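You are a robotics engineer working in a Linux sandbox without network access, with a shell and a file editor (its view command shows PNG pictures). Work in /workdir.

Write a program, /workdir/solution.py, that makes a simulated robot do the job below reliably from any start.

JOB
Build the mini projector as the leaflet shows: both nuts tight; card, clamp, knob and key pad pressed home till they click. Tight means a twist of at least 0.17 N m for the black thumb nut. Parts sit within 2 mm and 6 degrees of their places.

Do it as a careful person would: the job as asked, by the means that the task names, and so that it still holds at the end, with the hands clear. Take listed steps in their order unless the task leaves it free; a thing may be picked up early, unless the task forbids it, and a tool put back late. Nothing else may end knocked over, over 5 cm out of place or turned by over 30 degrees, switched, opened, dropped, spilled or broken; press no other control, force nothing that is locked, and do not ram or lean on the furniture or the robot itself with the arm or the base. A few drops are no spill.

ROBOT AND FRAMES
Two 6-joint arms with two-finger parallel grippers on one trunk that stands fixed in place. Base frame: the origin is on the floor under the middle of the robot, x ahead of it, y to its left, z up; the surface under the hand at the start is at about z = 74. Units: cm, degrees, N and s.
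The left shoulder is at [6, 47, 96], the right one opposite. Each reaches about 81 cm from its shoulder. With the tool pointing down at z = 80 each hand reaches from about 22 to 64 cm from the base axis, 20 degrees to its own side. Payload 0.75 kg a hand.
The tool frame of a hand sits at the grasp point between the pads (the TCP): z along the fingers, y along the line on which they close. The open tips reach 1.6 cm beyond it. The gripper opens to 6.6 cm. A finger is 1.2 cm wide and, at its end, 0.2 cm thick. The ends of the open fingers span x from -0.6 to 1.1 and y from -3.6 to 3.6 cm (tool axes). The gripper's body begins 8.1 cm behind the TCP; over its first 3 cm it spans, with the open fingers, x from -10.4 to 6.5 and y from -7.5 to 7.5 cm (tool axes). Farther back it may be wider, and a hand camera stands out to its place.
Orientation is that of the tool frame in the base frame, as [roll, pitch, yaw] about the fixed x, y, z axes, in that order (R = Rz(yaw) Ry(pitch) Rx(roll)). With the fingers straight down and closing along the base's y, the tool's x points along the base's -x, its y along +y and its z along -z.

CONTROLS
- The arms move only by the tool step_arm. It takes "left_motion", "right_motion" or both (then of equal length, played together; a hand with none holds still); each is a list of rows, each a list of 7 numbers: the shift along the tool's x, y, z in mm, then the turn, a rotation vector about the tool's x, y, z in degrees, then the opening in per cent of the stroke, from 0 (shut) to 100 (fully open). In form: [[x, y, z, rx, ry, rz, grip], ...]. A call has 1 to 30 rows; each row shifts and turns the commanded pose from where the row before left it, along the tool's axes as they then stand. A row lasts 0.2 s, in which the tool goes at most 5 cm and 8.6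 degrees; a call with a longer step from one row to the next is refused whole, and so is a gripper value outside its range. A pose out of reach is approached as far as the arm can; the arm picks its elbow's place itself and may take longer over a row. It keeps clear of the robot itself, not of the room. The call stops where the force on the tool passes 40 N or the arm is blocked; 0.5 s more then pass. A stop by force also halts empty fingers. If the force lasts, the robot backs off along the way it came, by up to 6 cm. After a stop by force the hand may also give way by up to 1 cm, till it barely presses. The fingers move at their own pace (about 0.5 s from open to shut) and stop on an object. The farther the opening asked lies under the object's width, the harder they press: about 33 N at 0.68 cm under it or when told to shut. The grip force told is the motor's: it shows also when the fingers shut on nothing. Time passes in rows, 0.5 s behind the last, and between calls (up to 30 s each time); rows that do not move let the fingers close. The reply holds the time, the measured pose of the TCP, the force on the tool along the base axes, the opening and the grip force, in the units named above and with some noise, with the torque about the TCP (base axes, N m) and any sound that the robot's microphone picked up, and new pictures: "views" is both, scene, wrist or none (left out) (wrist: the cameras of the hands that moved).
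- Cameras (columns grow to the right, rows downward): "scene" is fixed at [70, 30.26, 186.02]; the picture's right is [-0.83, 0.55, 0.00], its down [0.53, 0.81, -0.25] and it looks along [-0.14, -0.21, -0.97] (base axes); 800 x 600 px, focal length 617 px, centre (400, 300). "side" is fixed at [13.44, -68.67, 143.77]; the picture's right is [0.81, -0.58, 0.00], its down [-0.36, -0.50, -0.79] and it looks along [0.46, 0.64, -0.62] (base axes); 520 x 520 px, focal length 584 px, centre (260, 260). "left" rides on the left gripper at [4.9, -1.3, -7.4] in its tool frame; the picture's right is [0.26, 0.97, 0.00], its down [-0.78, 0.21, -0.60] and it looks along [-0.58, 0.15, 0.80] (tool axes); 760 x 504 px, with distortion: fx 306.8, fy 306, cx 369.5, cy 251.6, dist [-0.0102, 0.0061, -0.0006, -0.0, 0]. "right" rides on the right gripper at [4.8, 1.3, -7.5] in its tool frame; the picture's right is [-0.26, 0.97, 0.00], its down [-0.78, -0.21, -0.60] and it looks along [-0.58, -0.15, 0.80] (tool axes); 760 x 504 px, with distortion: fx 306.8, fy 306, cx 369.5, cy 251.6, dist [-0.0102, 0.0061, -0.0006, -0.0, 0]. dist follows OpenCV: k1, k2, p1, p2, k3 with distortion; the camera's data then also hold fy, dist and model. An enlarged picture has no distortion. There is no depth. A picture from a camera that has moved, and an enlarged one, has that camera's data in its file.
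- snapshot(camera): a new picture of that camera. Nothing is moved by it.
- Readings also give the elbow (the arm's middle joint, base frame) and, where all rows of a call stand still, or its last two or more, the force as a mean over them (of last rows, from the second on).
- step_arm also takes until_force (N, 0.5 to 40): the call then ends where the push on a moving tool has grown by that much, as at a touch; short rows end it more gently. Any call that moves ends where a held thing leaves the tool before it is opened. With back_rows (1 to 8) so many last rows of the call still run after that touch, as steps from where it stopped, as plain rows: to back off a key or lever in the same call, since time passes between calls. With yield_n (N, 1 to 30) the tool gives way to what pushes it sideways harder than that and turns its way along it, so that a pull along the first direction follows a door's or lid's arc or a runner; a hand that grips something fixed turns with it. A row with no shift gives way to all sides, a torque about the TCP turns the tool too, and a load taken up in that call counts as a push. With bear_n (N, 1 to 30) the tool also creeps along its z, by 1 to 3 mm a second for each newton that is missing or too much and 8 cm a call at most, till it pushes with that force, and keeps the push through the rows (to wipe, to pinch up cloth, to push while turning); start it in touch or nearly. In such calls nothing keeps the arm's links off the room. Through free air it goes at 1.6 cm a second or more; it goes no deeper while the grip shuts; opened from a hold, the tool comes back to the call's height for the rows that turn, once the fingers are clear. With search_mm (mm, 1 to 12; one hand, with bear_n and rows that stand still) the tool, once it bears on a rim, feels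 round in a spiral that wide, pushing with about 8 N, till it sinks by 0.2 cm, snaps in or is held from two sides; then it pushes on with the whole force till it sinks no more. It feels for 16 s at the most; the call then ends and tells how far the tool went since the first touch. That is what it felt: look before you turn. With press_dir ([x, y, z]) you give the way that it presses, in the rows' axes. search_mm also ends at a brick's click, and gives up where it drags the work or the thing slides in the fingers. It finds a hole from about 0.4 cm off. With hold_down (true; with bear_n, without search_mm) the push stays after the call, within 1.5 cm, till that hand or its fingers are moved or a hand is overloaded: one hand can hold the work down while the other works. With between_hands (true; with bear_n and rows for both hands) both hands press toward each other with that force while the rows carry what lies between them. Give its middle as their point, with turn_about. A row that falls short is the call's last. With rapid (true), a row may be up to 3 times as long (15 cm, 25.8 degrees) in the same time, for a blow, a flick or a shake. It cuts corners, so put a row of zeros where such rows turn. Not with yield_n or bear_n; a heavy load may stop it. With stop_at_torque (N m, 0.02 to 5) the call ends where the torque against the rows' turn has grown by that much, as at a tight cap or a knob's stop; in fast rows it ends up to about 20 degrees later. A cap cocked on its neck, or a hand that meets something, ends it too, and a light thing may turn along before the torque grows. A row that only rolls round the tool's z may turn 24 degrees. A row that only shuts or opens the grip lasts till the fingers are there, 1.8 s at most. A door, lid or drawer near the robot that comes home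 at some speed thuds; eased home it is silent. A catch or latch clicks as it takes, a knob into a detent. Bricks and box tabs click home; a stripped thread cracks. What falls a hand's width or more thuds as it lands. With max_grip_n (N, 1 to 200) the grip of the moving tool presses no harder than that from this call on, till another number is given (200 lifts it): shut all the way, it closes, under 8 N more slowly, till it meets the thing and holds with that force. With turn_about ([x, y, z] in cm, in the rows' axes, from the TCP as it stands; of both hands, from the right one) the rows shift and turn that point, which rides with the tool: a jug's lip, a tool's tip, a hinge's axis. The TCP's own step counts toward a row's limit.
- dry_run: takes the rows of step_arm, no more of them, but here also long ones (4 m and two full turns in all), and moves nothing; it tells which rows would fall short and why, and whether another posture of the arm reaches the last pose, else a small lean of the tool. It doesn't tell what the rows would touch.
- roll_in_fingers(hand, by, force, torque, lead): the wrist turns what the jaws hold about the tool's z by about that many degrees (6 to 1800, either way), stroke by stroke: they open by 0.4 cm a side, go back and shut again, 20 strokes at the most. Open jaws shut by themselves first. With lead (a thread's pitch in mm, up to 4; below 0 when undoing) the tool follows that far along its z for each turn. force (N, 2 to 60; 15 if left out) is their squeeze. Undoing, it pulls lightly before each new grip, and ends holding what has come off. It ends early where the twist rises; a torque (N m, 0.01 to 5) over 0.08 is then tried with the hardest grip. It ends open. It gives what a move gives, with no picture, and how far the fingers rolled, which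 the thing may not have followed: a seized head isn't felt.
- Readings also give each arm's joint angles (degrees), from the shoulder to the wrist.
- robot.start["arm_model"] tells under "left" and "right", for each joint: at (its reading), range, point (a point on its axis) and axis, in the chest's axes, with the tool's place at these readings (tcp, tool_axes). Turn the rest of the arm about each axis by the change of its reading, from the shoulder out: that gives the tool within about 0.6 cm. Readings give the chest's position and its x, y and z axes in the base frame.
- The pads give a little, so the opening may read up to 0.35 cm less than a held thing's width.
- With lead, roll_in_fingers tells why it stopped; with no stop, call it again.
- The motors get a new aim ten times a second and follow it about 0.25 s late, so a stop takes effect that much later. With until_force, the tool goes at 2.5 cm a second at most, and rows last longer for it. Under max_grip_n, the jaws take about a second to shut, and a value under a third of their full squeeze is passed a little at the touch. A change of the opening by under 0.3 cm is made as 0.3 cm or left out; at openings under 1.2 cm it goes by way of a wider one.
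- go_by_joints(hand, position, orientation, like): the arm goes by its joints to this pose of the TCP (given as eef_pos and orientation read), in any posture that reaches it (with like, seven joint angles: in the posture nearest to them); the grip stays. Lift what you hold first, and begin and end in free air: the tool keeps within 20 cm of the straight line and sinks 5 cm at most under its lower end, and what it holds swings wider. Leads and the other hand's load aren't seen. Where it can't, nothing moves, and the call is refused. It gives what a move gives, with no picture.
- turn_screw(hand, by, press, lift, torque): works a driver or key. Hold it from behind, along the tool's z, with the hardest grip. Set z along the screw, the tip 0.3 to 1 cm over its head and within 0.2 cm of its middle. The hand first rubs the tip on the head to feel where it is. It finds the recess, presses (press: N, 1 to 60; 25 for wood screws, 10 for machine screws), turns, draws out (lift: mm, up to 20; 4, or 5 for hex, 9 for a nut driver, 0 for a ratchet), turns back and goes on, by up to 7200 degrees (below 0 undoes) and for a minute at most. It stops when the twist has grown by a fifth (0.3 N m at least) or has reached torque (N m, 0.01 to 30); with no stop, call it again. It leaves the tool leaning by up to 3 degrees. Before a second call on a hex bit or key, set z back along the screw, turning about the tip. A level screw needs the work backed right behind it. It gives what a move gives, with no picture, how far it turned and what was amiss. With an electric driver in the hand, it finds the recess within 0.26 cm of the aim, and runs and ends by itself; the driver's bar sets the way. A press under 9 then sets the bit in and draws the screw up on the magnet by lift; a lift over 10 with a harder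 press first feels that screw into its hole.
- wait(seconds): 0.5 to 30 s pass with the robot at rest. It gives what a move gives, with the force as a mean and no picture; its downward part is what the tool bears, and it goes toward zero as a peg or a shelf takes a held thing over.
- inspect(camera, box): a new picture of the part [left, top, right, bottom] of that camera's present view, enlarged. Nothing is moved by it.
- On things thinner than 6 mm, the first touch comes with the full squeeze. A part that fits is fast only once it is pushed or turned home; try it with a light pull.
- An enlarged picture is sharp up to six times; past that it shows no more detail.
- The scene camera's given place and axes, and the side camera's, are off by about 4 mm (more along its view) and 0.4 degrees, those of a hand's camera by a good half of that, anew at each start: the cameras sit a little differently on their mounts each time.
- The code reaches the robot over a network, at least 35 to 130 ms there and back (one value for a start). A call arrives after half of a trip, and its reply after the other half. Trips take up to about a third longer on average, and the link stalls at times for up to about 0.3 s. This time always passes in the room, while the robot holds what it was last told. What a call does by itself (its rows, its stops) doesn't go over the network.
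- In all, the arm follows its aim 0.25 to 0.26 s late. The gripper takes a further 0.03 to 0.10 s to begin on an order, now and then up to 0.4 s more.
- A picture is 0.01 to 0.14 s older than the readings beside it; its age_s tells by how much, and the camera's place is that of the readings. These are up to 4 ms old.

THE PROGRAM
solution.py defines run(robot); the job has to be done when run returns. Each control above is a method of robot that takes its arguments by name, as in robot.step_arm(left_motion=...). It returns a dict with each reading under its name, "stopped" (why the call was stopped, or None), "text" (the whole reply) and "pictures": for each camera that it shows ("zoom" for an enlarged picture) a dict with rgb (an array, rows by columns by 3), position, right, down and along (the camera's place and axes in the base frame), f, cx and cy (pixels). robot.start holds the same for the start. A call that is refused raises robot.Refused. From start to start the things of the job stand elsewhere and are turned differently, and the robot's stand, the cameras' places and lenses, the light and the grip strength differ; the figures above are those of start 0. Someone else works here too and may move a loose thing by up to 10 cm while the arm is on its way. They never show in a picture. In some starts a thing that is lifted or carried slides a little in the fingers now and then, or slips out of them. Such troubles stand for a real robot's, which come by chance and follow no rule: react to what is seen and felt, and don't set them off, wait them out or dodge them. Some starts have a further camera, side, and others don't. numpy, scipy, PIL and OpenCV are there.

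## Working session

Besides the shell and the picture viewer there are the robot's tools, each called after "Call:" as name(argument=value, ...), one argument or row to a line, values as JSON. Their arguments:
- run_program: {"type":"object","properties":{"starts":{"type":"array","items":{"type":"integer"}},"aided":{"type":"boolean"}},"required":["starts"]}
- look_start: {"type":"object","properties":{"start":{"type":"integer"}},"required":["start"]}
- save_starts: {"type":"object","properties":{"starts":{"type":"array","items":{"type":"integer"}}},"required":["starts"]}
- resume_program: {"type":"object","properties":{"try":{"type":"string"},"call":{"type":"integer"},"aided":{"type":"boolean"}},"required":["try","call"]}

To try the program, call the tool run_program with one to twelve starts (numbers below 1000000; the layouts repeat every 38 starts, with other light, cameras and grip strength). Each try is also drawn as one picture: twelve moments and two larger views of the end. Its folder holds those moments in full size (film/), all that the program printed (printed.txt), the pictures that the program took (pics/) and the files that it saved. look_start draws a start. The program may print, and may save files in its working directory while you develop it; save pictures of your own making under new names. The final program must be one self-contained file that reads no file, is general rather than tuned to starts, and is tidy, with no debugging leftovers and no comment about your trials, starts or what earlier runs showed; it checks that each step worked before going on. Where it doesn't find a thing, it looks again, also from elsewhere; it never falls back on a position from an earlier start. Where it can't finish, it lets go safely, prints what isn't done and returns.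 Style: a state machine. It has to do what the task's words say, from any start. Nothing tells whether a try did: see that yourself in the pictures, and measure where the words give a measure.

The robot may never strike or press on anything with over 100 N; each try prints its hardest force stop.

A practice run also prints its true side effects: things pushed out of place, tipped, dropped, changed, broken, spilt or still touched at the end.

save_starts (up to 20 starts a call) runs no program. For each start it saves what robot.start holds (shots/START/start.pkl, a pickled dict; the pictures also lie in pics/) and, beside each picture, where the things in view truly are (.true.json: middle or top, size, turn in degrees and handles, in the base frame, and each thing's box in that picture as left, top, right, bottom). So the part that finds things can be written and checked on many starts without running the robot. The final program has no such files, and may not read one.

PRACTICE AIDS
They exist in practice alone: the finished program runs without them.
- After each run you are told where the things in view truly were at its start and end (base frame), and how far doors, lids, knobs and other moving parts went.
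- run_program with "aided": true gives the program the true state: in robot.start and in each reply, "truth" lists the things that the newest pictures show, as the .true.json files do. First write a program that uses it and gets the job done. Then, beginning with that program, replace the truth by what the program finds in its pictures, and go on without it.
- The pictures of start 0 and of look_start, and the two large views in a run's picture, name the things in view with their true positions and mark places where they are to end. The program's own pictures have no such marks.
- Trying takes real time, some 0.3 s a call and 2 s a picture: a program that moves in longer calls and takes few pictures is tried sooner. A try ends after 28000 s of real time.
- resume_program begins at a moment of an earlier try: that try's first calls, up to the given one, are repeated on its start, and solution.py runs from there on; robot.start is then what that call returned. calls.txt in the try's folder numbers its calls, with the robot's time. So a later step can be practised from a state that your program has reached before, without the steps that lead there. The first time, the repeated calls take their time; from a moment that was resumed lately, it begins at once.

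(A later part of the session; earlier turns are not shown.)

```bash
cd /workdir; cat src/60_sight.py
```

```text
# ---------------------------------------------------------------- what is where

ON_TABLE = spread(3.0, 0.02, 0.1, 20)
TUMBLED = spread(3.0, 0.3, 5, 20)
IN_HOLDER = spread(0.05, 0.02, 0.8, 0.8)
SNUG, NARROW, WIDE = ((0.05, 0.5),), ((0.05, 0.5), (0.5, 6)), ((0.15, 1.5), (0.9, 12))


def model_error(ray, radius):
    """The covariance that blur and small faults of a model leave in a pose, for a thing of this size at this ray."""
    blur = 0.008 + 0.0006 * np.linalg.norm(ray)
    cov = np.diag(np.square([blur] * 3 + [0.08 * DEG + blur / radius] * 3))
    cov[:3, :3] += np.outer(ray, ray) * (blur / radius) ** 2
    cov[3:, 3:] += (np.eye(3) - np.outer(unit(ray), unit(ray))) * (1.5 * blur / radius) ** 2
    return cov


class Thing(Frame):
    def __init__(self, belief, name):
        super().__init__(belief, None, np.eye(4), np.zeros((6, 6)))
        self.become(name)
        self.found = self.seated = self.sought = False
        self.grip, self.moves, self.shunned, self.sheen = None, 0, [], 0.0

    def become(self, name):
        self.name, self.kind, self.shape = name, KINDS[name], KINDS[name].shape

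    @property
    def host(self):
        return self.parent if isinstance(self.parent, Thing) else None

    @property
    def held(self):
        return self.parent is not None and not self.host

    @property
    def known(self):
        return self.found and (not self.host or self.host.known)

    @property
    def centre(self):
        return apply(self.pose, self.shape.centre)


class World:
    """The things on the table, and the looks that find them and keep the arms' calibration."""

    def __init__(self, robot):
        self.robot, self.belief = robot, Belief()
        self.arms = {hand: Arm(robot, self.belief, hand) for hand in HANDS}
        self.cameras = {hand: arm.camera for hand, arm in self.arms.items()}
        self.cameras["scene"] = Frame(self.belief, None, camera_pose(robot.start["pictures"]["scene"]), spread(0.4, 0.8, 0.4, 0.4))
        self.things = [Thing(self.belief, name) for name in list(KINDS) + list(PAIRS) if name != "projector"]
        self.table, self.reserved, self.phantoms = np.zeros((0, 2), np.float32), [], []
        for holder in self.things:
            for name, site in holder.kind.sites:
                thing = next(t for t in self.missing() if t.name == name)
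                thing.attach(holder, site, IN_HOLDER)
                thing.found = True

    def named(self, name):
        return next(thing for thing in self.things if thing.name == name)

    def missing(self):
        return [thing for thing in self.things if not thing.found]

    def riders(self, frame):
        return [thing for thing in self.things if thing.found and thing.rides_on(frame)]

    def load(self, thing):
        """What rides on a thing, as (shape, pose in the thing's frame)."""
        return [(rider.shape, inv(thing.pose) @ rider.pose) for rider in self.riders(thing)]

    def forget(self, thing):
        thing.attach(None, thing.pose, TUMBLED)
        thing.found, thing.seated, thing.sought = False, False, True

    def close_up(self, chassis):
        """Once the cover is on, the chassis and all that it holds count as one thing."""
        self.things = [thing for thing in self.things if not thing.rides_on(chassis)]
        chassis.become("projector")

    def obstacles(self, *without):
        left_out = [thing for frame in without for thing in [frame] + self.riders(frame)]
        return [(PLATFORM, np.eye(4))] + [(t.shape, t.pose) for t in self.things if t.known and t not in left_out]

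    def occluders(self, view, *without):
        items = self.obstacles(*without)
        for arm in self.arms.values():
            items += arm.hand_items() + ([] if arm.camera is view.camera else arm.link_items())
        return items

    def room(self, points, *without):
        """How far places on the table (... x 2) are from every thing and from the table's edge."""
        points = np.concatenate([points, np.zeros(points.shape[:-1] + (1,))], -1)
        sides = ConvexHull(self.table).equations
        room = -(points[..., :2] @ sides[:, :2].T + sides[:, 2]).max(-1) - 1
        for shape, pose in self.obstacles(*without) + self.reserved:
            points[..., 2] = apply(pose, shape.centre)[2]
            outside = np.abs(apply(inv(pose), points) - shape.centre) - (shape.high - shape.centre)
            room = np.minimum(room, np.linalg.norm(np.maximum(outside, 0), axis=-1))
        return room

    def view(self, eye, centre=None, radius=0.0):
        """A new picture from a camera, enlarged round a place if one is given."""
        picture, camera = self.robot.start["pictures"][eye], self.cameras[eye]
        size = np.array(picture["rgb"].shape[1::-1])
        low, span = np.zeros(2), size
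        if centre is not None:
            whole = View(picture, camera)
            span = size * np.clip(2 * max(radius, 5.6) * whole.scale_at(centre) / size[1], 1 / 6, 1)
            low = np.clip(whole.project(centre) - span / 2, 0, size - span)
        corners = [int(round(v)) for v in (*low, *(low + span))]
        reply = self.robot.inspect(camera=eye, box=corners)
        for arm in self.arms.values():
            arm.heard += reply["text"]
        return View(reply["pictures"]["zoom"], camera)

    # -- measuring known things

    def lever(self, camera, frame, shape):
        """How the error terms move a shape, about its centre, as the camera sees it."""
        return adjoint(shift(*-apply(frame.pose, shape.centre))) @ (frame.sway() - camera.sway())

    def doubt(self, camera, frame, shape):
        H = self.lever(camera, frame, shape)
        return H @ self.belief.cov @ H.T

    def absorb(self, camera, frame, shape, found):
        """Feeds what a fit adds to its prior into the filter. A thing that has clearly moved is loosened first."""
        posterior = np.linalg.inv(found.cov)
        noise = np.linalg.inv(posterior - 0.999 * np.linalg.inv(found.prior))
        seen = offset(shape, frame.pose, found.start) + noise @ posterior @ offset(shape, found.start, found.pose)
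        noise = noise + model_error(apply(frame.pose, shape.centre) - camera.pose[:3, 3], shape.radius)
        if isinstance(frame, Thing) and seen @ np.linalg.solve(self.doubt(camera, frame, shape) + noise, seen) > 30:
            frame.loosen(spread(0.5, 0.5, 5, 5) if frame.parent else spread(0.5, 0.01, 0.05, 5))
        self.belief.update(self.lever(camera, frame, shape), seen, noise)

    def measure(self, view, thing, slacks, least=0.27, lead=1.18):
        """Fits a known thing in a view, allowing in turn for each slack (cm, degrees). A slacker fit is believed
        only if it is better by this lead. True if the thing was seen."""
        others, riders, tried = self.occluders(view, thing), self.load(thing), []
        for move, spin in slacks:
            free = spread(move, move, spin, spin) if thing.parent else spread(move, 0.05, 0.3, spin)
            if thing.held:
                pivot = adjoint(shift(*-thing.centre) @ thing.parent.pose @ shift(*PINCH))
                free = pivot @ np.diag(np.square([move, move / 3, move, spin * DEG / 3, spin * DEG, spin * DEG / 3])) @ pivot.T
            prior = 1.5 * self.doubt(view.camera, thing, thing.shape) + free
            tried.append(fit(view, thing.shape, thing.pose, prior, others, riders))
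            if tried[-1].merit > least + 0.15:
                break
        found = max(tried, key=lambda f: f.merit / lead ** min(tried.index(f), 1.3))
        note("measure", thing, view, found)
        if found.merit > least:
            self.absorb(view.camera, thing, thing.shape, found)
        return found.merit > least

    def turned_round(self, view, thing):
        """Whether a lopsided thing on the table fits the view better the other way round."""
        others, prior = self.occluders(view, thing), spread(0.25, 0.05, 0.5, 3)
        flipped = shift(*thing.centre) @ turn(2, 180) @ shift(*-thing.centre) @ thing.pose
        as_is, other = (fit(view, thing.shape, pose, prior, others) for pose in (thing.pose, flipped))
        if other.merit > as_is.merit + 0.03:
            self.enter(thing, view.camera, other)
        return other.merit > as_is.merit + 0.03

    def sits(self, view, thing, seat):
        """How well a view shows a thing in its seat, and the best fit that is free to leave the seat."""
        others, riders = self.occluders(view, thing), self.load(thing)
        doubt = 1.5 * self.doubt(view.camera, thing.host, thing.host.shape)
        lever = adjoint(shift(*thing.host.centre - apply(seat, thing.shape.centre)))
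        snug, loose = (fit(view, thing.shape, seat, lever @ doubt @ lever.T + free, others, riders)
                       for free in (spread(0.04, 0.03, 0.8, 0.8), spread(0.3, 0.5, 8, 8)))
        note("verify", thing, view, snug, loose, offset(thing.shape, seat, loose.pose))
        return snug.merit, loose

    def audit(self):
        """Checks with the scene camera that no cloth shows where a thing should be. Returns the things that have moved."""
        view, moved = self.view("scene"), []
        cloth = np.linalg.norm(view.departure[..., 1:], axis=2) < 0.12
        hidden = silhouette(view, [item for arm in self.arms.values() for item in arm.hand_items() + arm.link_items()], 3)
        for thing in self.things:
            if thing.found and not thing.parent and thing.name != "leaflet":
                body = cv2.erode(silhouette(view, [(thing.shape, thing.pose)]).astype(np.uint8), np.ones((5, 5), np.uint8)) > 0
                shown = cloth[body & ~hidden]
                if len(shown) > 0.5 * body.sum() and shown.sum() > 8 + (thing.sheen + 0.06) * len(shown):
                    note("audit", thing, shown.sum(), len(shown))
                    before = thing.pose
                    if not self.measure(self.view("scene", thing.centre, thing.shape.radius + 2), thing, WIDE):
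                        self.forget(thing)
                    if thing.found and gap(before, thing.pose)[0] < 0.8:
                        thing.sheen = min(shown.mean(), 0.6)
                    else:
                        moved.append(thing)
        return moved

    def measure_fingers(self, view, arm):
        """The fingers in the hand's own picture show how its camera is mounted."""
        shape = jaws(round(arm.opening, 2))
        prior = 1.5 * self.doubt(view.camera, arm.tool, shape) + spread(0.02, 0.02, 0.1, 0.1)
        found = fit(view, shape, arm.pose, prior)
        note("fingers", arm, view, found)
        if found.merit > 0.4:
            self.absorb(view.camera, arm.tool, shape, found)

    # -- finding missing things

    def free_pixels(self, view):
        """Where the view shows the table, or its strip in the ledge's shade, with nothing known before it."""
        corners = np.vstack([self.table, self.table[self.table[:, 0] < LEDGE_FRONT + 3.5] - (3.5, 0)])
        slab = Shape([Solid([(x, y, z) for x, y in corners for z in (TABLE, TABLE + 0.1)], CLOTH, True)], 20)
        grid = pixel_grid((0, 0), view.size // 4 + 1) * 4
        places = view.on_plane(grid.reshape(-1, 2), TABLE)
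        sides = slab.planes[np.abs(slab.planes[:, 2]) < 0.5]
        on_table = ((places @ sides[:, :3].T + sides[:, 3]).max(1) < -1).reshape(grid.shape[:2])
        on_table = np.kron(on_table, np.ones((4, 4), bool))[:view.size[1], :view.size[0]]
        margin = int(0.35 * view.scale_at(view.on_plane(view.size / 2, TABLE)) + 0.5)
        return on_table & ~silhouette(view, self.occluders(view), margin)

    def blobs(self, view, least):
        """Unexplained patches of at least this area (square cm), as (pixel, radius in cm)."""
        marked = (np.linalg.norm(view.departure[..., 1:], axis=2) > 0.19) & self.free_pixels(view)
        marked = cv2.morphologyEx(marked.astype(np.uint8), cv2.MORPH_OPEN, np.ones((3, 3), np.uint8))
        _, _, stats, middles = cv2.connectedComponentsWithStats(marked)
        found = []
        for (_, _, width, height, area), uv in zip(stats[1:], middles[1:]):
            scale = view.scale_at(view.on_plane(uv, TABLE))
            if area > least * scale ** 2:
                found.append((uv, math.hypot(width, height) / 2 / scale))
        return found

    def guesses(self, view, direction, radius, names, tumbled):
        """What the blob in this direction may be, as (merit, name, fit, contents)."""
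        def ground(z):
            return view.on_plane(view.project(direction), z)

        large = KINDS[names[0]].large
        small = view.shrunk(min(1.0, (2.0 if large else 5.5) / view.scale_at(ground(TABLE))))
        matcher, drawn = Matcher(small, self.free_pixels(small)), []
        reach = int((0.4 * radius + 0.7) * small.scale_at(ground(TABLE)))
        for name in names:
            kind, contents = KINDS[name], self.load(self.named(name))
            for rest, load in itertools.product(kind.rests if tumbled else kind.rests[:kind.usual],
                                                [contents, []] if name == "cradle" and contents else [contents]):
                span = 360 // sum(np.allclose((rest @ twin)[2, :3], rest[2, :3]) for twin in kind.twins)
                for yaw in range(-20, 21, 5) if name == "leaflet" else range(0, span, 15):
                    pose = turn(2, yaw) @ rest
                    centre = apply(pose, kind.shape.centre)
                    pose = shift(*ground(centre[2]) - centre) @ pose
                    drawn.append((*matcher.slide([(kind.shape, np.eye(4))] + load, pose, reach), name, load))
        drawn.sort(key=lambda entry: -entry[0])
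        chosen, others = [], self.occluders(view)
        for gain, pose, name, load in drawn:
            alike = [T for _, T, n, _ in chosen if n == name]
            fresh = all(gap(T, pose @ twin)[1] > 35 for T in alike for twin in KINDS[name].twins)
            if gain > 0.6 * drawn[0][0] > 0 and len(chosen) < 6 and len(alike) < 3 and fresh:
                chosen.append((gain / drawn[0][0], pose, name, load))
        results = []
        for share, pose, name, load in chosen:
            shape = KINDS[name].shape
            pose = matcher.slide([(shape, np.eye(4))] + load, pose, reach // 2)[1]
            centre = apply(pose, shape.centre)
            H = adjoint(shift(*-centre)) @ view.camera.sway()
            errors, ray = np.sqrt(np.diag(H @ self.belief.cov @ H.T)), np.r_[centre - view.pose[:3, 3], 0, 0, 0]
            prior = spread(*[0.5 if large else 0.2] * 2, (4 if tumbled else 0.5) + errors[3:5].max() / DEG, 6)
            found = fit(view, shape, pose, prior + np.outer(ray, ray) * (errors[2] / ray[2]) ** 2, others, load, 2)
            colours = likeness(view, shape, found.pose, others + [(s, found.pose @ T) for s, T in load])
            note("guess", name, view, found, share, colours)
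            results.append((found.merit * (0.5 + 0.5 * share) * (0.6 + 0.4 * colours), name, found, load))
        return results

    def lay(self, thing, pose):
        """Notes that a thing lies on the table, in the rest nearest to this pose."""
        twin, k = min(itertools.product(thing.kind.twins, range(len(thing.kind.rests))),
                      key=lambda pair: np.linalg.norm(thing.kind.rests[pair[1]][2, :3] - (pose @ pair[0])[2, :3]))
        level = turn(2, heading(pose @ twin @ inv(thing.kind.rests[k]))) @ thing.kind.rests[k] @ inv(twin)
        level = shift(*(apply(pose, thing.shape.centre) - apply(level, thing.shape.centre))[:2]) @ level
        thing.attach(None, level, ON_TABLE if k < thing.kind.usual and thing.name != "leaflet" else TUMBLED)
        thing.found, thing.sheen = True, 0.0

    def enter(self, thing, camera, found):
        self.lay(thing, found.pose)
        self.absorb(camera, thing, thing.shape, found)

    def discover(self, eye, tumbled=False):
        """Looks for the missing things among what a camera shows on the table."""
        view = self.view(eye)
        if eye == "scene" and not len(self.table):
            self.table = cv2.convexHull(table_outline(view).astype(np.float32))[:, 0]
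        for least, wanted in ((150, lambda t: t.name == "leaflet"), (40, lambda t: t.kind.large),
                              (1.2, lambda t: not t.kind.large), (1.2, lambda t: not t.kind.large)):
            names = list(dict.fromkeys(t.name for t in self.missing() if wanted(t)))
            guesses = []
            for uv, radius in self.blobs(view, least) if names else []:
                place = view.on_plane(uv, TABLE + 1.5)
                if least > 100:
                    guesses += self.guesses(view, place, radius, names, False)
                elif radius < 9 or least > 10:
                    guesses += self.guesses(self.view(eye, place, radius + 4), place, radius, names, tumbled)
            for merit, name, found, contents in sorted(guesses, key=lambda guess: -guess[0]):
                thing = next((t for t in self.missing() if t.name == name), None)
                if eye == "scene" and any(name == other and np.linalg.norm(found.pose[:2, 3] - place) < 1.5 for other, place in self.phantoms):
                    continue
                if thing and merit > 0.2 and found.pose[0, 3] > LEDGE_FRONT - 3 and clearance(thing.shape, found.pose, self.obstacles()[1:]) > -0.3:
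                    note("enter", name, view, found, merit)
                    self.enter(thing, view.camera, found)
                    for absent in [] if contents else self.riders(thing):
                        self.forget(absent)
```

```bash
cd /workdir; cat src/30_parts.py; cat dev/notes.py
```

```text
# ---------------------------------------------------------------- the kit, measured in cm

CLOTH = (70, 105, 135)
GREY, DARK, STEEL, WHITE = (105, 105, 108), (42, 42, 44), (165, 165, 165), (210, 210, 205)
PINK, YELLOW = (190, 115, 125), (220, 185, 48)
FLOOR, RIM, LEAD = 0.8, 1.6, (0.12, 0.12)
POSTS = ((8.3, 5.0), (-8.3, -5.0))
LID, LENS_SEAT = 4.5, (5.8, -4.69, 1.63)
LEDGE_FRONT, LEDGE_UNDERSIDE, LEDGE_TOP = 18.2, 78.3, 84.3
TIP, TIP_MIDDLE, FULL_OPENING = 1.6, 0.36, 6.6
PINCH = np.array([TIP_MIDDLE, 0.0, TIP - 0.15])


def plate_guides(T, slots, half):
    """Two grooved uprights that take plates at these places along x."""
    solids = []
    for side in (T, T @ turn(2, 180)):
        solids.append(wall(half, 0.315, (slots[0] - 0.7, slots[-1] + 0.7), (FLOOR, 2.4), LEAD, GREY).moved(side @ turn(2, 90)))
        for x, s in itertools.product(slots, (1, -1)):
            rib = wall(0.385, 0.315, sorted((s * (half - 0.5), s * half)), (FLOOR, 2.4), LEAD, GREY)
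            solids.append(rib.moved(side @ shift(x) @ turn(2, 90 - 90 * s)))
    return solids


def saddle(T, z, colour):
    """A bar with two horns that holds the lens barrel; z gives its foot, its top and the horns' top."""
    horn = Solid([(x, s * y, h) for x, y, h in ((1.535, 0.3, z[0]), (1.93, 0.3, z[0]), (1.93, 0.3, z[2]),
                                                (1.535, 0.3, z[2] - 0.2), (1.7, 0.3, z[2])) for s in (1, -1)], colour)
    return [box(1.535, 0.3, z[:2], colour).moved(T), horn.moved(T), horn.moved(T @ turn(2, 180))]


def posts():
    solids = []
    for x, y in POSTS:
        solids += [disc(0.43, (FLOOR, 5.9), GREY, x, y, 16), lathe([(0.3, 5.9), (0.3, 6.98), (0.2, 7.1)], STEEL, x, y, 14)]
    return solids


def chassis():
    solids = [box(9.1, 5.8, (0, FLOOR), (71, 71, 73))]
    for T in (np.eye(4), turn(2, 180)):
        solids += [box(9.5, (5.82, 6.2), (0, RIM), GREY).moved(T), box((9.12, 9.5), 5.82, (0, RIM), GREY).moved(T)]
    for x, y, half_x, half_y, top in ((-7.7, 2.4, 1.035, 2.535, 1.8), (-4.74, 2.4, 1.335, 2.535, 1.5),
                                      (3.7, -2.1, 0.335, 0.635, 1.7), (7.9, -2.1, 0.335, 0.635, 1.7),
                                      (1.3, -3.5, 1.135, 1.535, 1.5), (-6.6, -3.3, 0.635, 2.035, 2.0)):
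        solids += pocket(shift(x, y), half_x, half_y, 0.275, (FLOOR, top), LEAD, GREY)
    solids += plate_guides(shift(-0.3, 2.4), (-2.1, -0.7, 0.7, 2.1), 2.535)
    solids += plate_guides(shift(5.8, 2.4) @ turn(2, 45), (0,), 2.835)
    for y in (-3.475, -4.715):
        solids += saddle(shift(5.8, y), (FLOOR, 1.9, 3.4), GREY)
    for x, y in ((-4.8, -4.9), (-1.0, -2.6)):
        solids += [disc(0.45, (FLOOR, 1.3), GREY, x, y, 16), lathe([(0.2, 1.3), (0.2, 1.95), (0.11, 2.1)], GREY, x, y, 10)]
    solids += [disc(0.3, (FLOOR, 1.3), GREY, x, y, 14) for x, y in ((-4.8, -2.1), (-1.0, -4.9))]
    return solids + posts()


def lamp():
    metal = (165, 168, 175)
    solids = [box(1, 2.5, (0, 0.35), metal), box((0.52, 0.9), 2.49, (0.35, 4.4), metal),
              box((0.52, 0.9), 1.19, (4.4, 4.41), YELLOW), box((0.9, 0.95), 1.0, (1.33, 3.33), WHITE),
              box((0.9, 0.98), 0.6, (1.73, 2.93), YELLOW), box((-0.85, 0.52), 2.38, (0.35, 3.6), (55, 57, 62), True)]
    return solids + [box((-1, 0.52), 0.1, (0.35, 4.4), metal).moved(shift(0, 0.597 * i)) for i in range(-4, 5)]


def funnel():
    horn = [(x, s * y, 2.35 + t * z) for x, y, z in ((0.81, 2.22, 1.79), (-1.3, 0.91, 0.92)) for s in (1, -1) for t in (1, -1)]
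    return [box(1.3, 2.5, (0, 0.27), DARK), box((0.81, 1.28), 2.48, (0.27, 4.4), DARK), Solid(horn, (190, 195, 200)),
            box((1.28, 1.29), 2.02, (0.63, 4.07), WHITE)]


def board():
    solids = [box(2.4, 1.9, (0, 0.19), (40, 105, 55)), box(1.0, (-1.5, 0.1), (0.19, 1.97), (190, 190, 192))]
    solids += pocket(shift(-0.4, 1.1), 1.125, 0.325, 0.26, (0.19, 0.905), LEAD, (200, 195, 175))
    chips = (((-2.05, -1.35), (-0.7, 0.1)), ((1.3, 2.1), (-1.3, -0.5)), ((1.4, 2.0), (-0.16, 0.08)))
    return solids + [box(x, y, (0.19, 0.27), DARK) for x, y in chips]


def speaker():
    return [box(1.1, 1.5, (0, 2.11), DARK), disc(0.965, (2.11, 2.2), (195, 195, 190), sides=24)]


def tile(half_x, half_y, height, radius, colour):
    """An upright slab with rounded corners."""
    arc = [(half_y - radius + radius * math.cos(a), height / 2 - radius + radius * math.sin(a)) for a in np.radians((0, 45, 90))]
    return Solid([(s * half_x, t * y, height / 2 + u * z) for y, z in arc
                  for s, t, u in itertools.product((1, -1), repeat=3)], colour)


def card():
    return [box(1.1, 0.3, (0, 2.6), (175, 42, 42)), box(0.73, 0.33, (1.05, 2.15), (140, 135, 140)), box(0.93, 0.305, (0.02, 0.5), (140, 105, 40))]


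def plate(rim, pane, half=2.5):
    return [tile(0.35, half, 4.4, 0.2, rim), box(0.355, half - 0.5, (0.55, 3.85), pane, True)]


def fan():
    return [tile(0.6, 2.0, 4.0, 0.3, (52, 52, 52))]


def lens():
    black, glass = (62, 62, 64), (85, 80, 150)
    rings = ((1.465, (-1.81, 3.1), black, False), (1.79, (0.37, 0.81), (175, 140, 50), False), (1.775, (0.36, 0.82), black, False),
             (1.76, (-3.1, -1.81), black, False), (1.2, (3.1, 3.11), glass, True), (1.25, (-3.11, -3.1), glass, True))
    return [disc(r, span, colour, sides=36, ghost=ghost).moved(shift(z=1.75) @ turn(0, -90)) for r, span, colour, ghost in rings]


def clamp():
    return [box(2.4, 0.6, (4.2, 4.8), YELLOW)] + [box(x, 0.6, (0, 4.2), YELLOW) for x in ((1.8, 2.4), (-2.4, -1.8))]


def cover():
    black = (50, 50, 52)
    solids = [box(9.5, 6.2, (0, LID), WHITE), box(3.52, 0.64, (6.1, 6.9), black)]
    solids += [box(x, 0.64, (LID, 6.1), black) for x in ((2.64, 3.52), (-3.52, -2.64))]
    solids += pocket(shift(-3.0, 3.9), 1.94, 0.945, 0.245, (LID, LID + 0.5), LEAD, black)
    solids += [disc(0.33, (LID, LID + 0.005), DARK, x, y, 14) for x, y in POSTS]
    return solids + [lathe([(0.3, LID), (0.3, LID + 0.8), (0.2, LID + 0.9)], STEEL, 5.8, -3.4, 14)]


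def projector():
    return [box(9.5, 6.2, (0, RIM), GREY)] + [solid.moved(shift(z=RIM)) for solid in cover()] + posts()[1::2] + [
        solid.moved(shift(*LENS_SEAT)) for solid in lens() if solid.points[:, 1].min() + LENS_SEAT[1] < -6.3]


def nut():
    return [disc(1.06, (0.4, 1.2), (58, 58, 60), sides=28), disc(0.75, (0, 0.4), DARK, sides=20),
            disc(0.34, (1.2, 1.205), (25, 33, 42), sides=16)]


def keypad():
    return [box(1.9, 0.91, (0, 1.45), (120, 120, 122))] + [disc(0.415, (1.45, 1.57), DARK, x, 0, 16) for x in (-1.2, 0, 1.2)]


def knob():
    return [lathe([(1.36, 0), (1.36, 1.32), (1.23, 1.45)], (60, 135, 130), sides=28)]


def rack():
    solids = [box(12.2, 4.0, (0, 0.6), PINK)]
    for x, half_x, half_y in ((-10, 0.35, 2.5), (-6, 0.35, 2.5), (-2, 0.35, 2.8), (2, 0.35, 2.5), (6, 0.35, 2.5), (10, 0.6, 2)):
        solids += pocket(shift(x), half_x + 0.07, half_y + 0.07, 0.4, (0.6, 1.88), LEAD, PINK)
    return solids


def card_stand():
    return [box(2.4, 1.8, (0, 0.5), PINK)] + pocket(np.eye(4), 1.17, 0.38, 0.4, (0.5, 1.28), LEAD, PINK)


def cradle():
    return [box(2.8, 3.0, (0, 0.39), PINK)] + [s for y in (-1.41, 1.19) for s in saddle(shift(0, y), (0.39, 0.92, 1.94), PINK)]


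def leaflet():
    return [box((0, 0.15), 21.6, (0, 28), (205, 200, 190)).moved(turn(1, 31))]


def platform():
    """The robot's ledge, which overhangs the table, and the shoulders on it."""
    return [box((-20, LEDGE_FRONT), 61.5, (LEDGE_UNDERSIDE, LEDGE_TOP), (60, 60, 62), True)] + [
        disc(7.5, (LEDGE_TOP, 102), DARK, 6, y, 8, True) for y in (47, -47)]


def fingers(opening, sweep=0.0):
    """The two fingers in the tool frame, with the room they sweep while opening farther."""
    def section(side, z, x, outer):
        return [(a, side * (opening / 2 + b), z) for a in x for b in (0.09 * (TIP - z), outer + sweep / 2)]

    solids = []
    for side in (1, -1):
        waist = section(side, -2.0, (-1.373, 1.565), 1.737)
        root = section(side, -5.0, (-2.8, 2.3), 2.65) + section(side, -7.5, (-2.0, 2.05), 2.65)
        bulge = disc(1.0, sorted((side * (opening / 2 + 0.55), side * (opening / 2 + 2.65))), DARK, sides=12, ghost=True)
        solids += [Solid(section(side, TIP, (-0.143, 0.855), 0.109) + waist, DARK), Solid(waist + root, DARK, True),
                   bulge.moved(shift(1.93, 0, -4.85) @ turn(0, -90))]
    return solids


PALM = Shape([box(*spans, DARK, True) for spans in (((-2.2, 3.0), 7.6, (-10, -7.6)), ((3.0, 7.0), 3.5, (-10, -6.6)),
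                                                    ((-10.4, -2), 4.0, (-13.5, -8.1)), (4, 4, (-23, -10)))], 0.25)
UPPER_LINK = Shape([box((-4, 9), 5, (-4, 34), DARK, True)], 0.5)
FORE_LINK = Shape([box((-3, 33), 4.5, 4, DARK, True)], 0.5)
PLATFORM = Shape(platform(), 0.4)


@functools.lru_cache(maxsize=None)
def jaws(opening, sweep=0.0):
    return Shape(fingers(opening, sweep))


# ---------------------------------------------------------------- the catalogue

HALF_TURN = (np.eye(4), turn(2, 180))
ROUND = tuple(turn(2, angle) for angle in range(0, 360, 30))
SIDES = (np.eye(4), turn(0, 90), turn(0, -90), turn(1, 90), turn(1, -90), turn(0, 180))


class Kind:
    """A sort of thing. Twins are the turns that leave it the same, pinches are (closing axis, middle, width, cost),
    usual counts the sides it is met lying on, and sites are the (kind, pose) places of a holder."""

    def __init__(self, solids, twins=(np.eye(4),), pinches=(), usual=1, sites=(), spacing=0.12):
        self.shape, self.twins, self.pinches, self.usual, self.sites = Shape(solids, spacing), twins, pinches, usual, sites
        self.large, self.lopsided, self.rests = self.shape.radius > 8, twins is not HALF_TURN and twins is not ROUND, []
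        self.marks = np.mean([apply(twin, self.shape.vertices) for twin in twins[:1 if len(twins) < 3 else None]], 0)
        for side in SIDES[:1] if self.large or sites else SIDES:
            if not any(np.allclose((side @ twin)[2, :3], rest[2, :3]) for twin in twins for rest in self.rests):
                centre, lowest = apply(side, self.shape.centre), apply(side, self.shape.vertices)[:, 2].min()
                self.rests.append(shift(-centre[0], -centre[1], TABLE - lowest) @ side)

    def alike(self, A, B, within):
        """Whether the thing fills the same room at two poses, to within this much (cm)."""
        return any(np.linalg.norm(apply(A @ twin, self.marks) - apply(B, self.marks), axis=1).mean() < within for twin in self.twins)


def plate_kind(rim, pane, half=2.5):
    return Kind(plate(rim, pane, half), HALF_TURN, [(1, (0, 0, 3.4), 2 * half, 0), (0, (0, 0, 3.7), 0.7, 0.6),
                                                    (1, (0, 0, 2.2), 2 * half, 1.0), (2, (0, 0, 2.2), 4.4, 1.5)])


def block_pinches(x, y, z, height):
    return [(0, (0, 0, height), x, 0), (1, (0, 0, height), y, 0), (2, (0, 0, z / 2), z, 1.0)]


KINDS = {
    "leaflet": Kind(leaflet(), spacing=0.4),
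    "cover": Kind(cover(), pinches=[(1, (0, 0, 6.2), 1.28, 0)]),
    "chassis": Kind(chassis(), pinches=[(1, (-0.3, -0.04, 1.55), 0.815, 0), (0, (-0.3, -0.25, 1.75), 5.6, 0.8)]),
    "projector": Kind(projector()),
    "rack": Kind(rack(), sites=[(name, shift(x, 0, 0.6)) for name, x in (
        ("blue plate", -10), ("white plate", -6), ("mirror", -2), ("orange plate", 2), ("white plate", 6))]),
    "stand": Kind(card_stand(), HALF_TURN, sites=[("card", shift(z=0.5))]),
    "cradle": Kind(cradle(), sites=[("lens", shift(z=0.67))]),
    "board": Kind(board(), pinches=[(0, (0, -0.7, 1.0), 2.0, 0), (1, (0, -0.7, 1.3), 1.6, 0.3), (0, (0, -0.7, 0.2), 4.8, 1.5),
                                    (2, (0, -0.7, 1.0), 2.0, 1.5), (0, (-0.4, 1.2, 0.75), 2.77, 1.5)]),
    "speaker": Kind(speaker(), HALF_TURN, block_pinches(2.2, 3.0, 2.2, 1.3)),
    "card": Kind(card(), HALF_TURN, [(0, (0, 0, 1.8), 2.2, 0), (1, (0, 0, 1.8), 0.6, 0.3), (2, (0, 0, 1.3), 2.6, 1.0)]),
    "funnel": Kind(funnel(), pinches=[(1, (1.0, 0, 3.2), 4.96, 0), (0, (0, 0, 2.5), 2.59, 0.8), (2, (1.0, 0, 2.2), 4.4, 1.5)]),
    "lamp": Kind(lamp(), pinches=[(1, (0, 0, 3.3), 4.98, 0), (0, (-0.05, 0, 3.6), 1.9, 0.4), (2, (0, 0, 2.2), 4.4, 1.5)]),
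    "orange plate": plate_kind((225, 130, 50), (115, 115, 105)),
    "white plate": plate_kind((215, 212, 205), (150, 140, 145)),
    "blue plate": plate_kind((55, 85, 175), (65, 45, 55)),
    "mirror": plate_kind((65, 150, 80), (160, 130, 135), 2.8),
    "fan": Kind(fan(), HALF_TURN, [(1, (0, 0, 3.0), 4.0, 0), (0, (0, 0, 3.3), 1.2, 0.5), (2, (0, 0, 2.0), 4.0, 1.0)]),
    "lens": Kind(lens(), [shift(z=1.75) @ turn(1, angle) @ shift(z=-1.75) for angle in range(0, 360, 20)],
                 [(0, (0, -1.0, 1.45), 3.0, 0), (0, (0, 1.9, 1.45), 3.0, 0.6), (0, (0, 2.7, 1.5), 3.0, 1.5), (0, (0, -2.6, 1.5), 3.5, 1.2)]),
    "clamp": Kind(clamp(), HALF_TURN, [(0, (0, 0, 3.9), 4.8, 0), (1, (0, 0, 4.35), 1.2, 0.4), (2, (0, 0, 4.5), 0.6, 0.8),
                                       (0, (0, 0, 1.0), 4.8, 2.0)] + [
        (0, (x, 0, z), 0.6, 1.5) for x in (2.1, -2.1) for z in (0.8, 2.8)], usual=2),
    "nut": Kind(nut(), ROUND, [(0, (0, 0, 0.7), 2.2, 0), (0, (0, 0, 0.9), 2.2, 0.8), (2, (0.7, 0, 0.8), 0.8, 1.5)]),
    "keypad": Kind(keypad(), HALF_TURN, block_pinches(3.8, 1.82, 1.45, 0.9)),
    "knob": Kind(knob(), ROUND, [(0, (0, 0, 0.6), 2.72, 0), (2, (0, 0, 0.7), 1.4, 1.5)]),
}
PAIRS = ("white plate", "nut")


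Step = collections.namedtuple("Step", "name host seat depth finish")


def step(name, x, y, z, depth, finish=None, yaw=0, host="chassis"):
    """A part's seat in its host's frame, and how far it slides down its guides."""
    return Step(name, host, shift(x, y, z) @ turn(2, yaw), depth, finish)


LEAFLET_STEPS = (
    step("board", -2.9, -3.5, 1.3, 0.8),
    step("speaker", 1.3, -3.5, FLOOR, 0.7),
    step("card", -0.4, 1.1, 0.19, 0.72, "click", host="board"),
    step("funnel", -4.74, 2.4, FLOOR, 0.7),
    step("lamp", -7.7, 2.4, FLOOR, 1.0),
    step("orange plate", -1.0, 2.4, FLOOR, 1.6),
    step("white plate", -2.4, 2.4, FLOOR, 1.6),
    step("white plate", 1.8, 2.4, FLOOR, 1.6),
    step("blue plate", 0.4, 2.4, FLOOR, 1.6),
    step("fan", -6.6, -3.3, FLOOR, 1.2),
    step("mirror", 5.8, 2.4, FLOOR, 1.6, yaw=45),
    step("lens", *LENS_SEAT, 1.3),
    step("clamp", 5.8, -2.1, FLOOR, 0.9, "click"),
    step("cover", 0, 0, RIM, 1.2),
    step("nut", *POSTS[0], RIM + LID, 1.0, "screw", host="projector"),
    step("nut", *POSTS[1], RIM + LID, 1.0, "screw", host="projector"),
    step("keypad", -3.0, 3.9, RIM + LID, 0.5, "click", host="projector"),
    step("knob", 5.8, -3.4, RIM + LID, 0.9, "click", host="projector"),
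)


import pickle, io, os, time as _t, traceback
_N = [0]; _J = [None]; _SERVO = []; _T0 = _t.process_time(); _LOG = []; _VIEWS = []; _CALLS = [0]; _TRUTH = [[]]
_TN = dict(chassis='chassis', lamp='lamp', funnel='funnel', fan='fan', board='board', speaker='speaker', lens='projector lens', cover='cover', card='card', clamp='clamp', nut='nut', mirror='mirror', knob='knob', keypad='key', projector='#')
_TN.update({'white plate': 'grooved', 'orange plate': 'orange', 'blue plate': 'blue'})
import builtins as _b
_OUT = open('log.txt', 'w')
def print(*a, flush=False): _b.print(*a, file=_OUT, flush=True)
def _f(v, n=2): return '[' + ' '.join('%.*f' % (n, x) for x in np.ravel(v)) + ']'
def _opt(name, default=None): return globals().get('DEV_' + name, default)
class _Proxy:
    def __init__(s, robot, start=None): s._r = robot; s.start = start or robot.start; s.Refused = robot.Refused
    def __getattr__(s, name):
        f = getattr(s._r, name)
        def call(**k):
            r = f(**k); _CALLS[0] += 1
            if 'truth' in r and r.get('pictures'): _TRUTH[0] = r['truth']; _moved(r['truth'])
            if name not in ('inspect', 'snapshot'):
                _LOG.append((_CALLS[0], name, k, {a: b for a, b in r.items() if a not in ('pictures', 'truth')}))
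                extra = [l for l in r['text'].split('\n') if not l.startswith(('left_', 'right_', 'clock', 'chest', 'left joints', 'right joints', 'stops so far'))]
                if extra and name != 'go_by_joints': print('   TEXT c%d' % _CALLS[0], ' | '.join(extra)[:500])
            return r
        return call
def _true(t):
    c = [np.array(x['centre']) for x in _TRUTH[0] if _TN.get(t.name, '#') in x['name']]
    return min(c, key=lambda p: np.linalg.norm(p - t.centre)) if c else None
def _ref(s):
    for n, k in KINDS.items():
        if k.shape is s: return n
    for n in ('PALM', 'PLATFORM', 'UPPER_LINK', 'FORE_LINK'):
        if globals()[n] is s: return n
    return ('jaws', round(2 * np.abs(s.solids[0].points[:, 1]).min(), 2))
def _shot(tag, view, shape, pose):
    _N[0] += 1
    im = (255 * (view.rgb / 255.) ** 0.7).astype(np.uint8); w = _J[0].world
    others = [(s, T) for s, T in w.occluders(view) if s is not shape or gap(T, pose)[0] > 1.5]
    for u in Outline(view, shape, pose, others, 900).uv: cv2.circle(im, (int(round(u[0])), int(round(u[1]))), 1, (255, 0, 0) if 'card' not in tag else (0, 255, 255), -1)
    cv2.putText(im, '%d %s' % (_N[0], tag), (5, 22), 0, 0.8, (255, 255, 0), 2)
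    cv2.imwrite('o%03d.jpg' % _N[0], im[..., ::-1]); return _N[0]
class _P(pickle.Pickler):
    def persistent_id(s, o):
        if isinstance(o, _Proxy): return ('robot',)
        if isinstance(o, type) and globals().get(o.__name__) is o: return ('g', o.__name__)
        if isinstance(o, Kind): return ('k', [n for n, k in KINDS.items() if k is o][0])
        if isinstance(o, Shape) and _ref(o) in KINDS: return ('s', _ref(o))
        if isinstance(o, Step): return ('t', [i for i, x in enumerate(LEAFLET_STEPS) if x is o][0])
def _load(path, proxy):
    class U(pickle.Unpickler):
        def persistent_load(s, p): return {'robot': lambda: proxy, 'g': lambda: globals()[p[1]], 'k': lambda: KINDS[p[1]], 's': lambda: KINDS[p[1]].shape, 't': lambda: LEAFLET_STEPS[p[1]]}[p[0]]()
    return U(open(path, 'rb')).load()
def _flush():
    pickle.dump(_LOG, open('log.pkl', 'wb')); pickle.dump(_VIEWS, open('views.pkl', 'wb'))
def _keep(n, t, v, F):
    if _opt('VIEWS'):
        w = _J[0].world; same = [x for x in _VIEWS if x['id'] == id(v) and x['call'] == _CALLS[0]]
        _VIEWS.append(dict(n=n, id=id(v), call=_CALLS[0], jpg=same[0]['jpg'] if same else cv2.imencode('.jpg', v.rgb, [1, 94, cv2.IMWRITE_JPEG_SAMPLING_FACTOR, 0x111111])[1], f=v.f, centre=v.centre, camera=v.pose, name=t.name, pose=t.pose,
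                       parent=type(t.parent).__name__, doubt=w.doubt(v.camera, t, t.shape), fit=F.pose, merit=F.merit, truth=_TRUTH[0], others=[(_ref(s), T) for s, T in w.occluders(v, t)], riders=[(x.name, inv(t.pose) @ x.pose) for x in w.riders(t)]))
_LAST = {}
def _moved(truth):
    job = _J[0]
    for x in truth:
        c = np.array(x['centre']); old = _LAST.setdefault(x['name'], [])
        if old and min(np.linalg.norm(c - o) for o in old) > 0.45 and not (job and job.holding and _TN.get(job.thing.name, '#') in x['name']):
            print('   TRUTH c%d %s %s -> %s tilt %s yaw %s' % (_CALLS[0], x['name'], _f(min(old, key=lambda o: np.linalg.norm(c - o)), 1), _f(c, 1), x.get('tilt'), x.get('yaw')))
    for name in {x['name'] for x in truth}:
        if not (job and job.holding and _TN.get(job.thing.name, '#') in name): _LAST[name] = [np.array(x['centre']) for x in truth if x['name'] == name] + (_LAST[name][:3] if 'groov' in name else [])
def note(kind, *a):
    if kind != 'servo' and _SERVO: print('   servo', ' '.join(_SERVO)); _SERVO.clear()
    if kind == 'state':
        job = _J[0] = a[0]
        print('%s t=%.0f cpu=%.0f c%d' % (a[1].upper(), max(x.reply['clock'] for x in job.arms.values()), _t.process_time() - _T0, _CALLS[0]), flush=True)
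        if a[1] == 'choose' and _opt('SAVE'):
            st = job.robot.start; st = dict(st, pictures={k: dict(v, rgb=np.broadcast_to(np.uint8(0), v['rgb'].shape)) for k, v in st['pictures'].items()})
            for v in st['pictures'].values(): v['shape'] = v.pop('rgb').shape
            for x in job.arms.values(): x.reply = {k: v for k, v in x.reply.items() if k != 'pictures'}
            _P(open('s%d.pkl' % _CALLS[0], 'wb')).dump((job, st, _CALLS[0]))
        if a[1] == 'choose': _flush()
        if job.troubles > _opt('TROUBLES', 99) or _CALLS[0] > _opt('CALLS', 1600) or (job.steps and job.steps[0].name == _opt('UNTIL')): raise SystemExit
    elif kind == 'measure':
        t, v, F = a; d = offset(t.shape, t.pose, F.pose); w = _J[0].world; tr = _true(t)
        n = _shot('%s %.2f' % (t.name, F.merit), v, t.shape, F.pose)
        print('   see #%d %s %.2f d=%s %s' % (n, t.name, F.merit, _f(d[:3] * 10, 1), _f(d[3:] / DEG, 1)), '' if tr is None else 'err ' + _f(10 * (apply(F.pose, t.shape.centre) - tr), 0))
        _keep(n, t, v, F)
    elif kind == 'fingers': print('   fingers %.2f' % a[2].merit, _f(to_twist(inv(a[0].pose) @ a[2].pose)[:3]))
    elif kind == 'enter': print('   enter %s %.2f' % (a[0], a[3]), _f(a[2].pose[:2, 3], 1), round(heading(a[2].pose)))
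    elif kind == 'bench': print('   bench %.1f -> %.1f' % a)
    elif kind == 'servo': _SERVO.append(_f(a[1] * 10, 1))
    elif kind == 'plan':
        print('   plan', a[0].thing.name, ' + '.join('%s w%.1f%s lean%.0f->(%.0f,%.0f)%.0f' % (l.hand, l.grip.width, '~' if l.grip.span > l.grip.width else '', math.acos(min(1, -(a[0].thing.pose @ l.grip.pose)[2, 2])) / DEG, *l.goal[:2, 3], math.acos(min(1, -(l.goal @ l.grip.pose)[2, 2])) / DEG) for l in a[1]))
    elif kind == 'grip': print('   grip %.2f of %.2f f=%s' % (a[0].arm.opening, a[0].leg.grip.width, a[0].arm.reply[a[0].arm.hand + '_gripper_force']))
    elif kind == 'descend': print('   DOWN h %.2f of %.2f xy%s F%s %s' % (a[1], a[2], _f(a[3][:2] * 10, 1), _f(a[0].arm.force, 0), 'RIM' if a[1] > a[2] - 0.25 else ''))
    elif kind == 'rock': print('   ROCK%d h %.2f -> %.2f xy%s F%s %s' % (a[1], a[2], a[0].height(), _f(a[0].arm.miss(a[0].goal(), a[0].thing.local[:3, 3])[:2] * 10, 1), _f(a[0].arm.force, 0), 'CLICK' if 'snap' in a[0].arm.heard else ''))
    elif kind == 'audit':
        print('   audit %s %d of %d' % (a[0].name, a[1], a[2]))
    elif kind == 'stroke': x = a[0].arm; print('   stroke %.2f twist %.2f z %.2f q6 %.0f open %.2f f %s F%s' % (a[1], x.twist, x.pose[2, 3], x.joints.read[5], x.opening, x.reply[x.hand + '_gripper_force'], _f(x.force, 0)), _f(apply(inv(x.pose) @ a[0].host.pose, a[0].step.seat[:3, 3])), (a[2] or '')[30:70])
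    elif kind == 'press': print('   press %d h %.2f F%s %s' % (a[1], a[2], _f(a[0].arm.force, 0), 'CLICK' if 'snap' in a[0].arm.heard else ''))
    elif kind == 'verify':
        t, v, snug, loose, e = a; n = _shot('%s %.2f' % (t.name, loose.merit), v, t.shape, loose.pose); _keep(n, t, v, loose)
        print('   VERIFY #%d %s snug %.2f loose %.2f %s %s' % (n, t.name, snug.merit, loose.merit, _f(e[:3] * 10, 1), _f(e[3:] / DEG, 1)))
    elif kind == 'seated':
        t = a[0].thing; c = [x for x in _TRUTH[0] if 'chassis' in x['name']]; tr = _true(t)
        if c and tr is not None:
            C = shift(*c[0]['centre'][:2], TABLE) @ turn(2, c[0]['yaw']); e = apply(inv(C), tr) - apply(inv(a[0].chassis.pose), t.centre)
            print('   SEATED %s %s%s' % (t.name, _f(e * 10, 1), ' OFF' if np.abs(e).max() > 0.2 else ''))
    elif kind != 'guess': print('   ' + kind, *[_f(x) if isinstance(x, np.ndarray) else '%.2f' % x if isinstance(x, float) else x for x in a])
def run(robot):
    proxy = _Proxy(robot)
    try:
        if _opt('RESUME'):
            job, proxy.start, _CALLS[0] = _load('/workdir/runs/' + _opt('RESUME'), proxy)
            for v in proxy.start['pictures'].values(): v['rgb'] = np.zeros(v['shape'], np.uint8)
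            for t in job.world.things: t.__dict__.setdefault('sought', False)
            job.__dict__.setdefault('turned', None); job.world.__dict__.setdefault('phantoms', [])
            job.survey = lambda: (job.__dict__.pop('survey'), job.choose)[1]; job.survey.__name__ = 'resumed'
        else: job = Job(proxy)
        if _opt('ONLY'): job.steps = [s for s in job.steps if s.name in _opt('ONLY')]
        if _opt('HOOK'): _opt('HOOK')(job)
        job.run()
    except SystemExit: print('dev stop')
    except Exception: print(traceback.format_exc()[-900:])
    finally: _flush()
```

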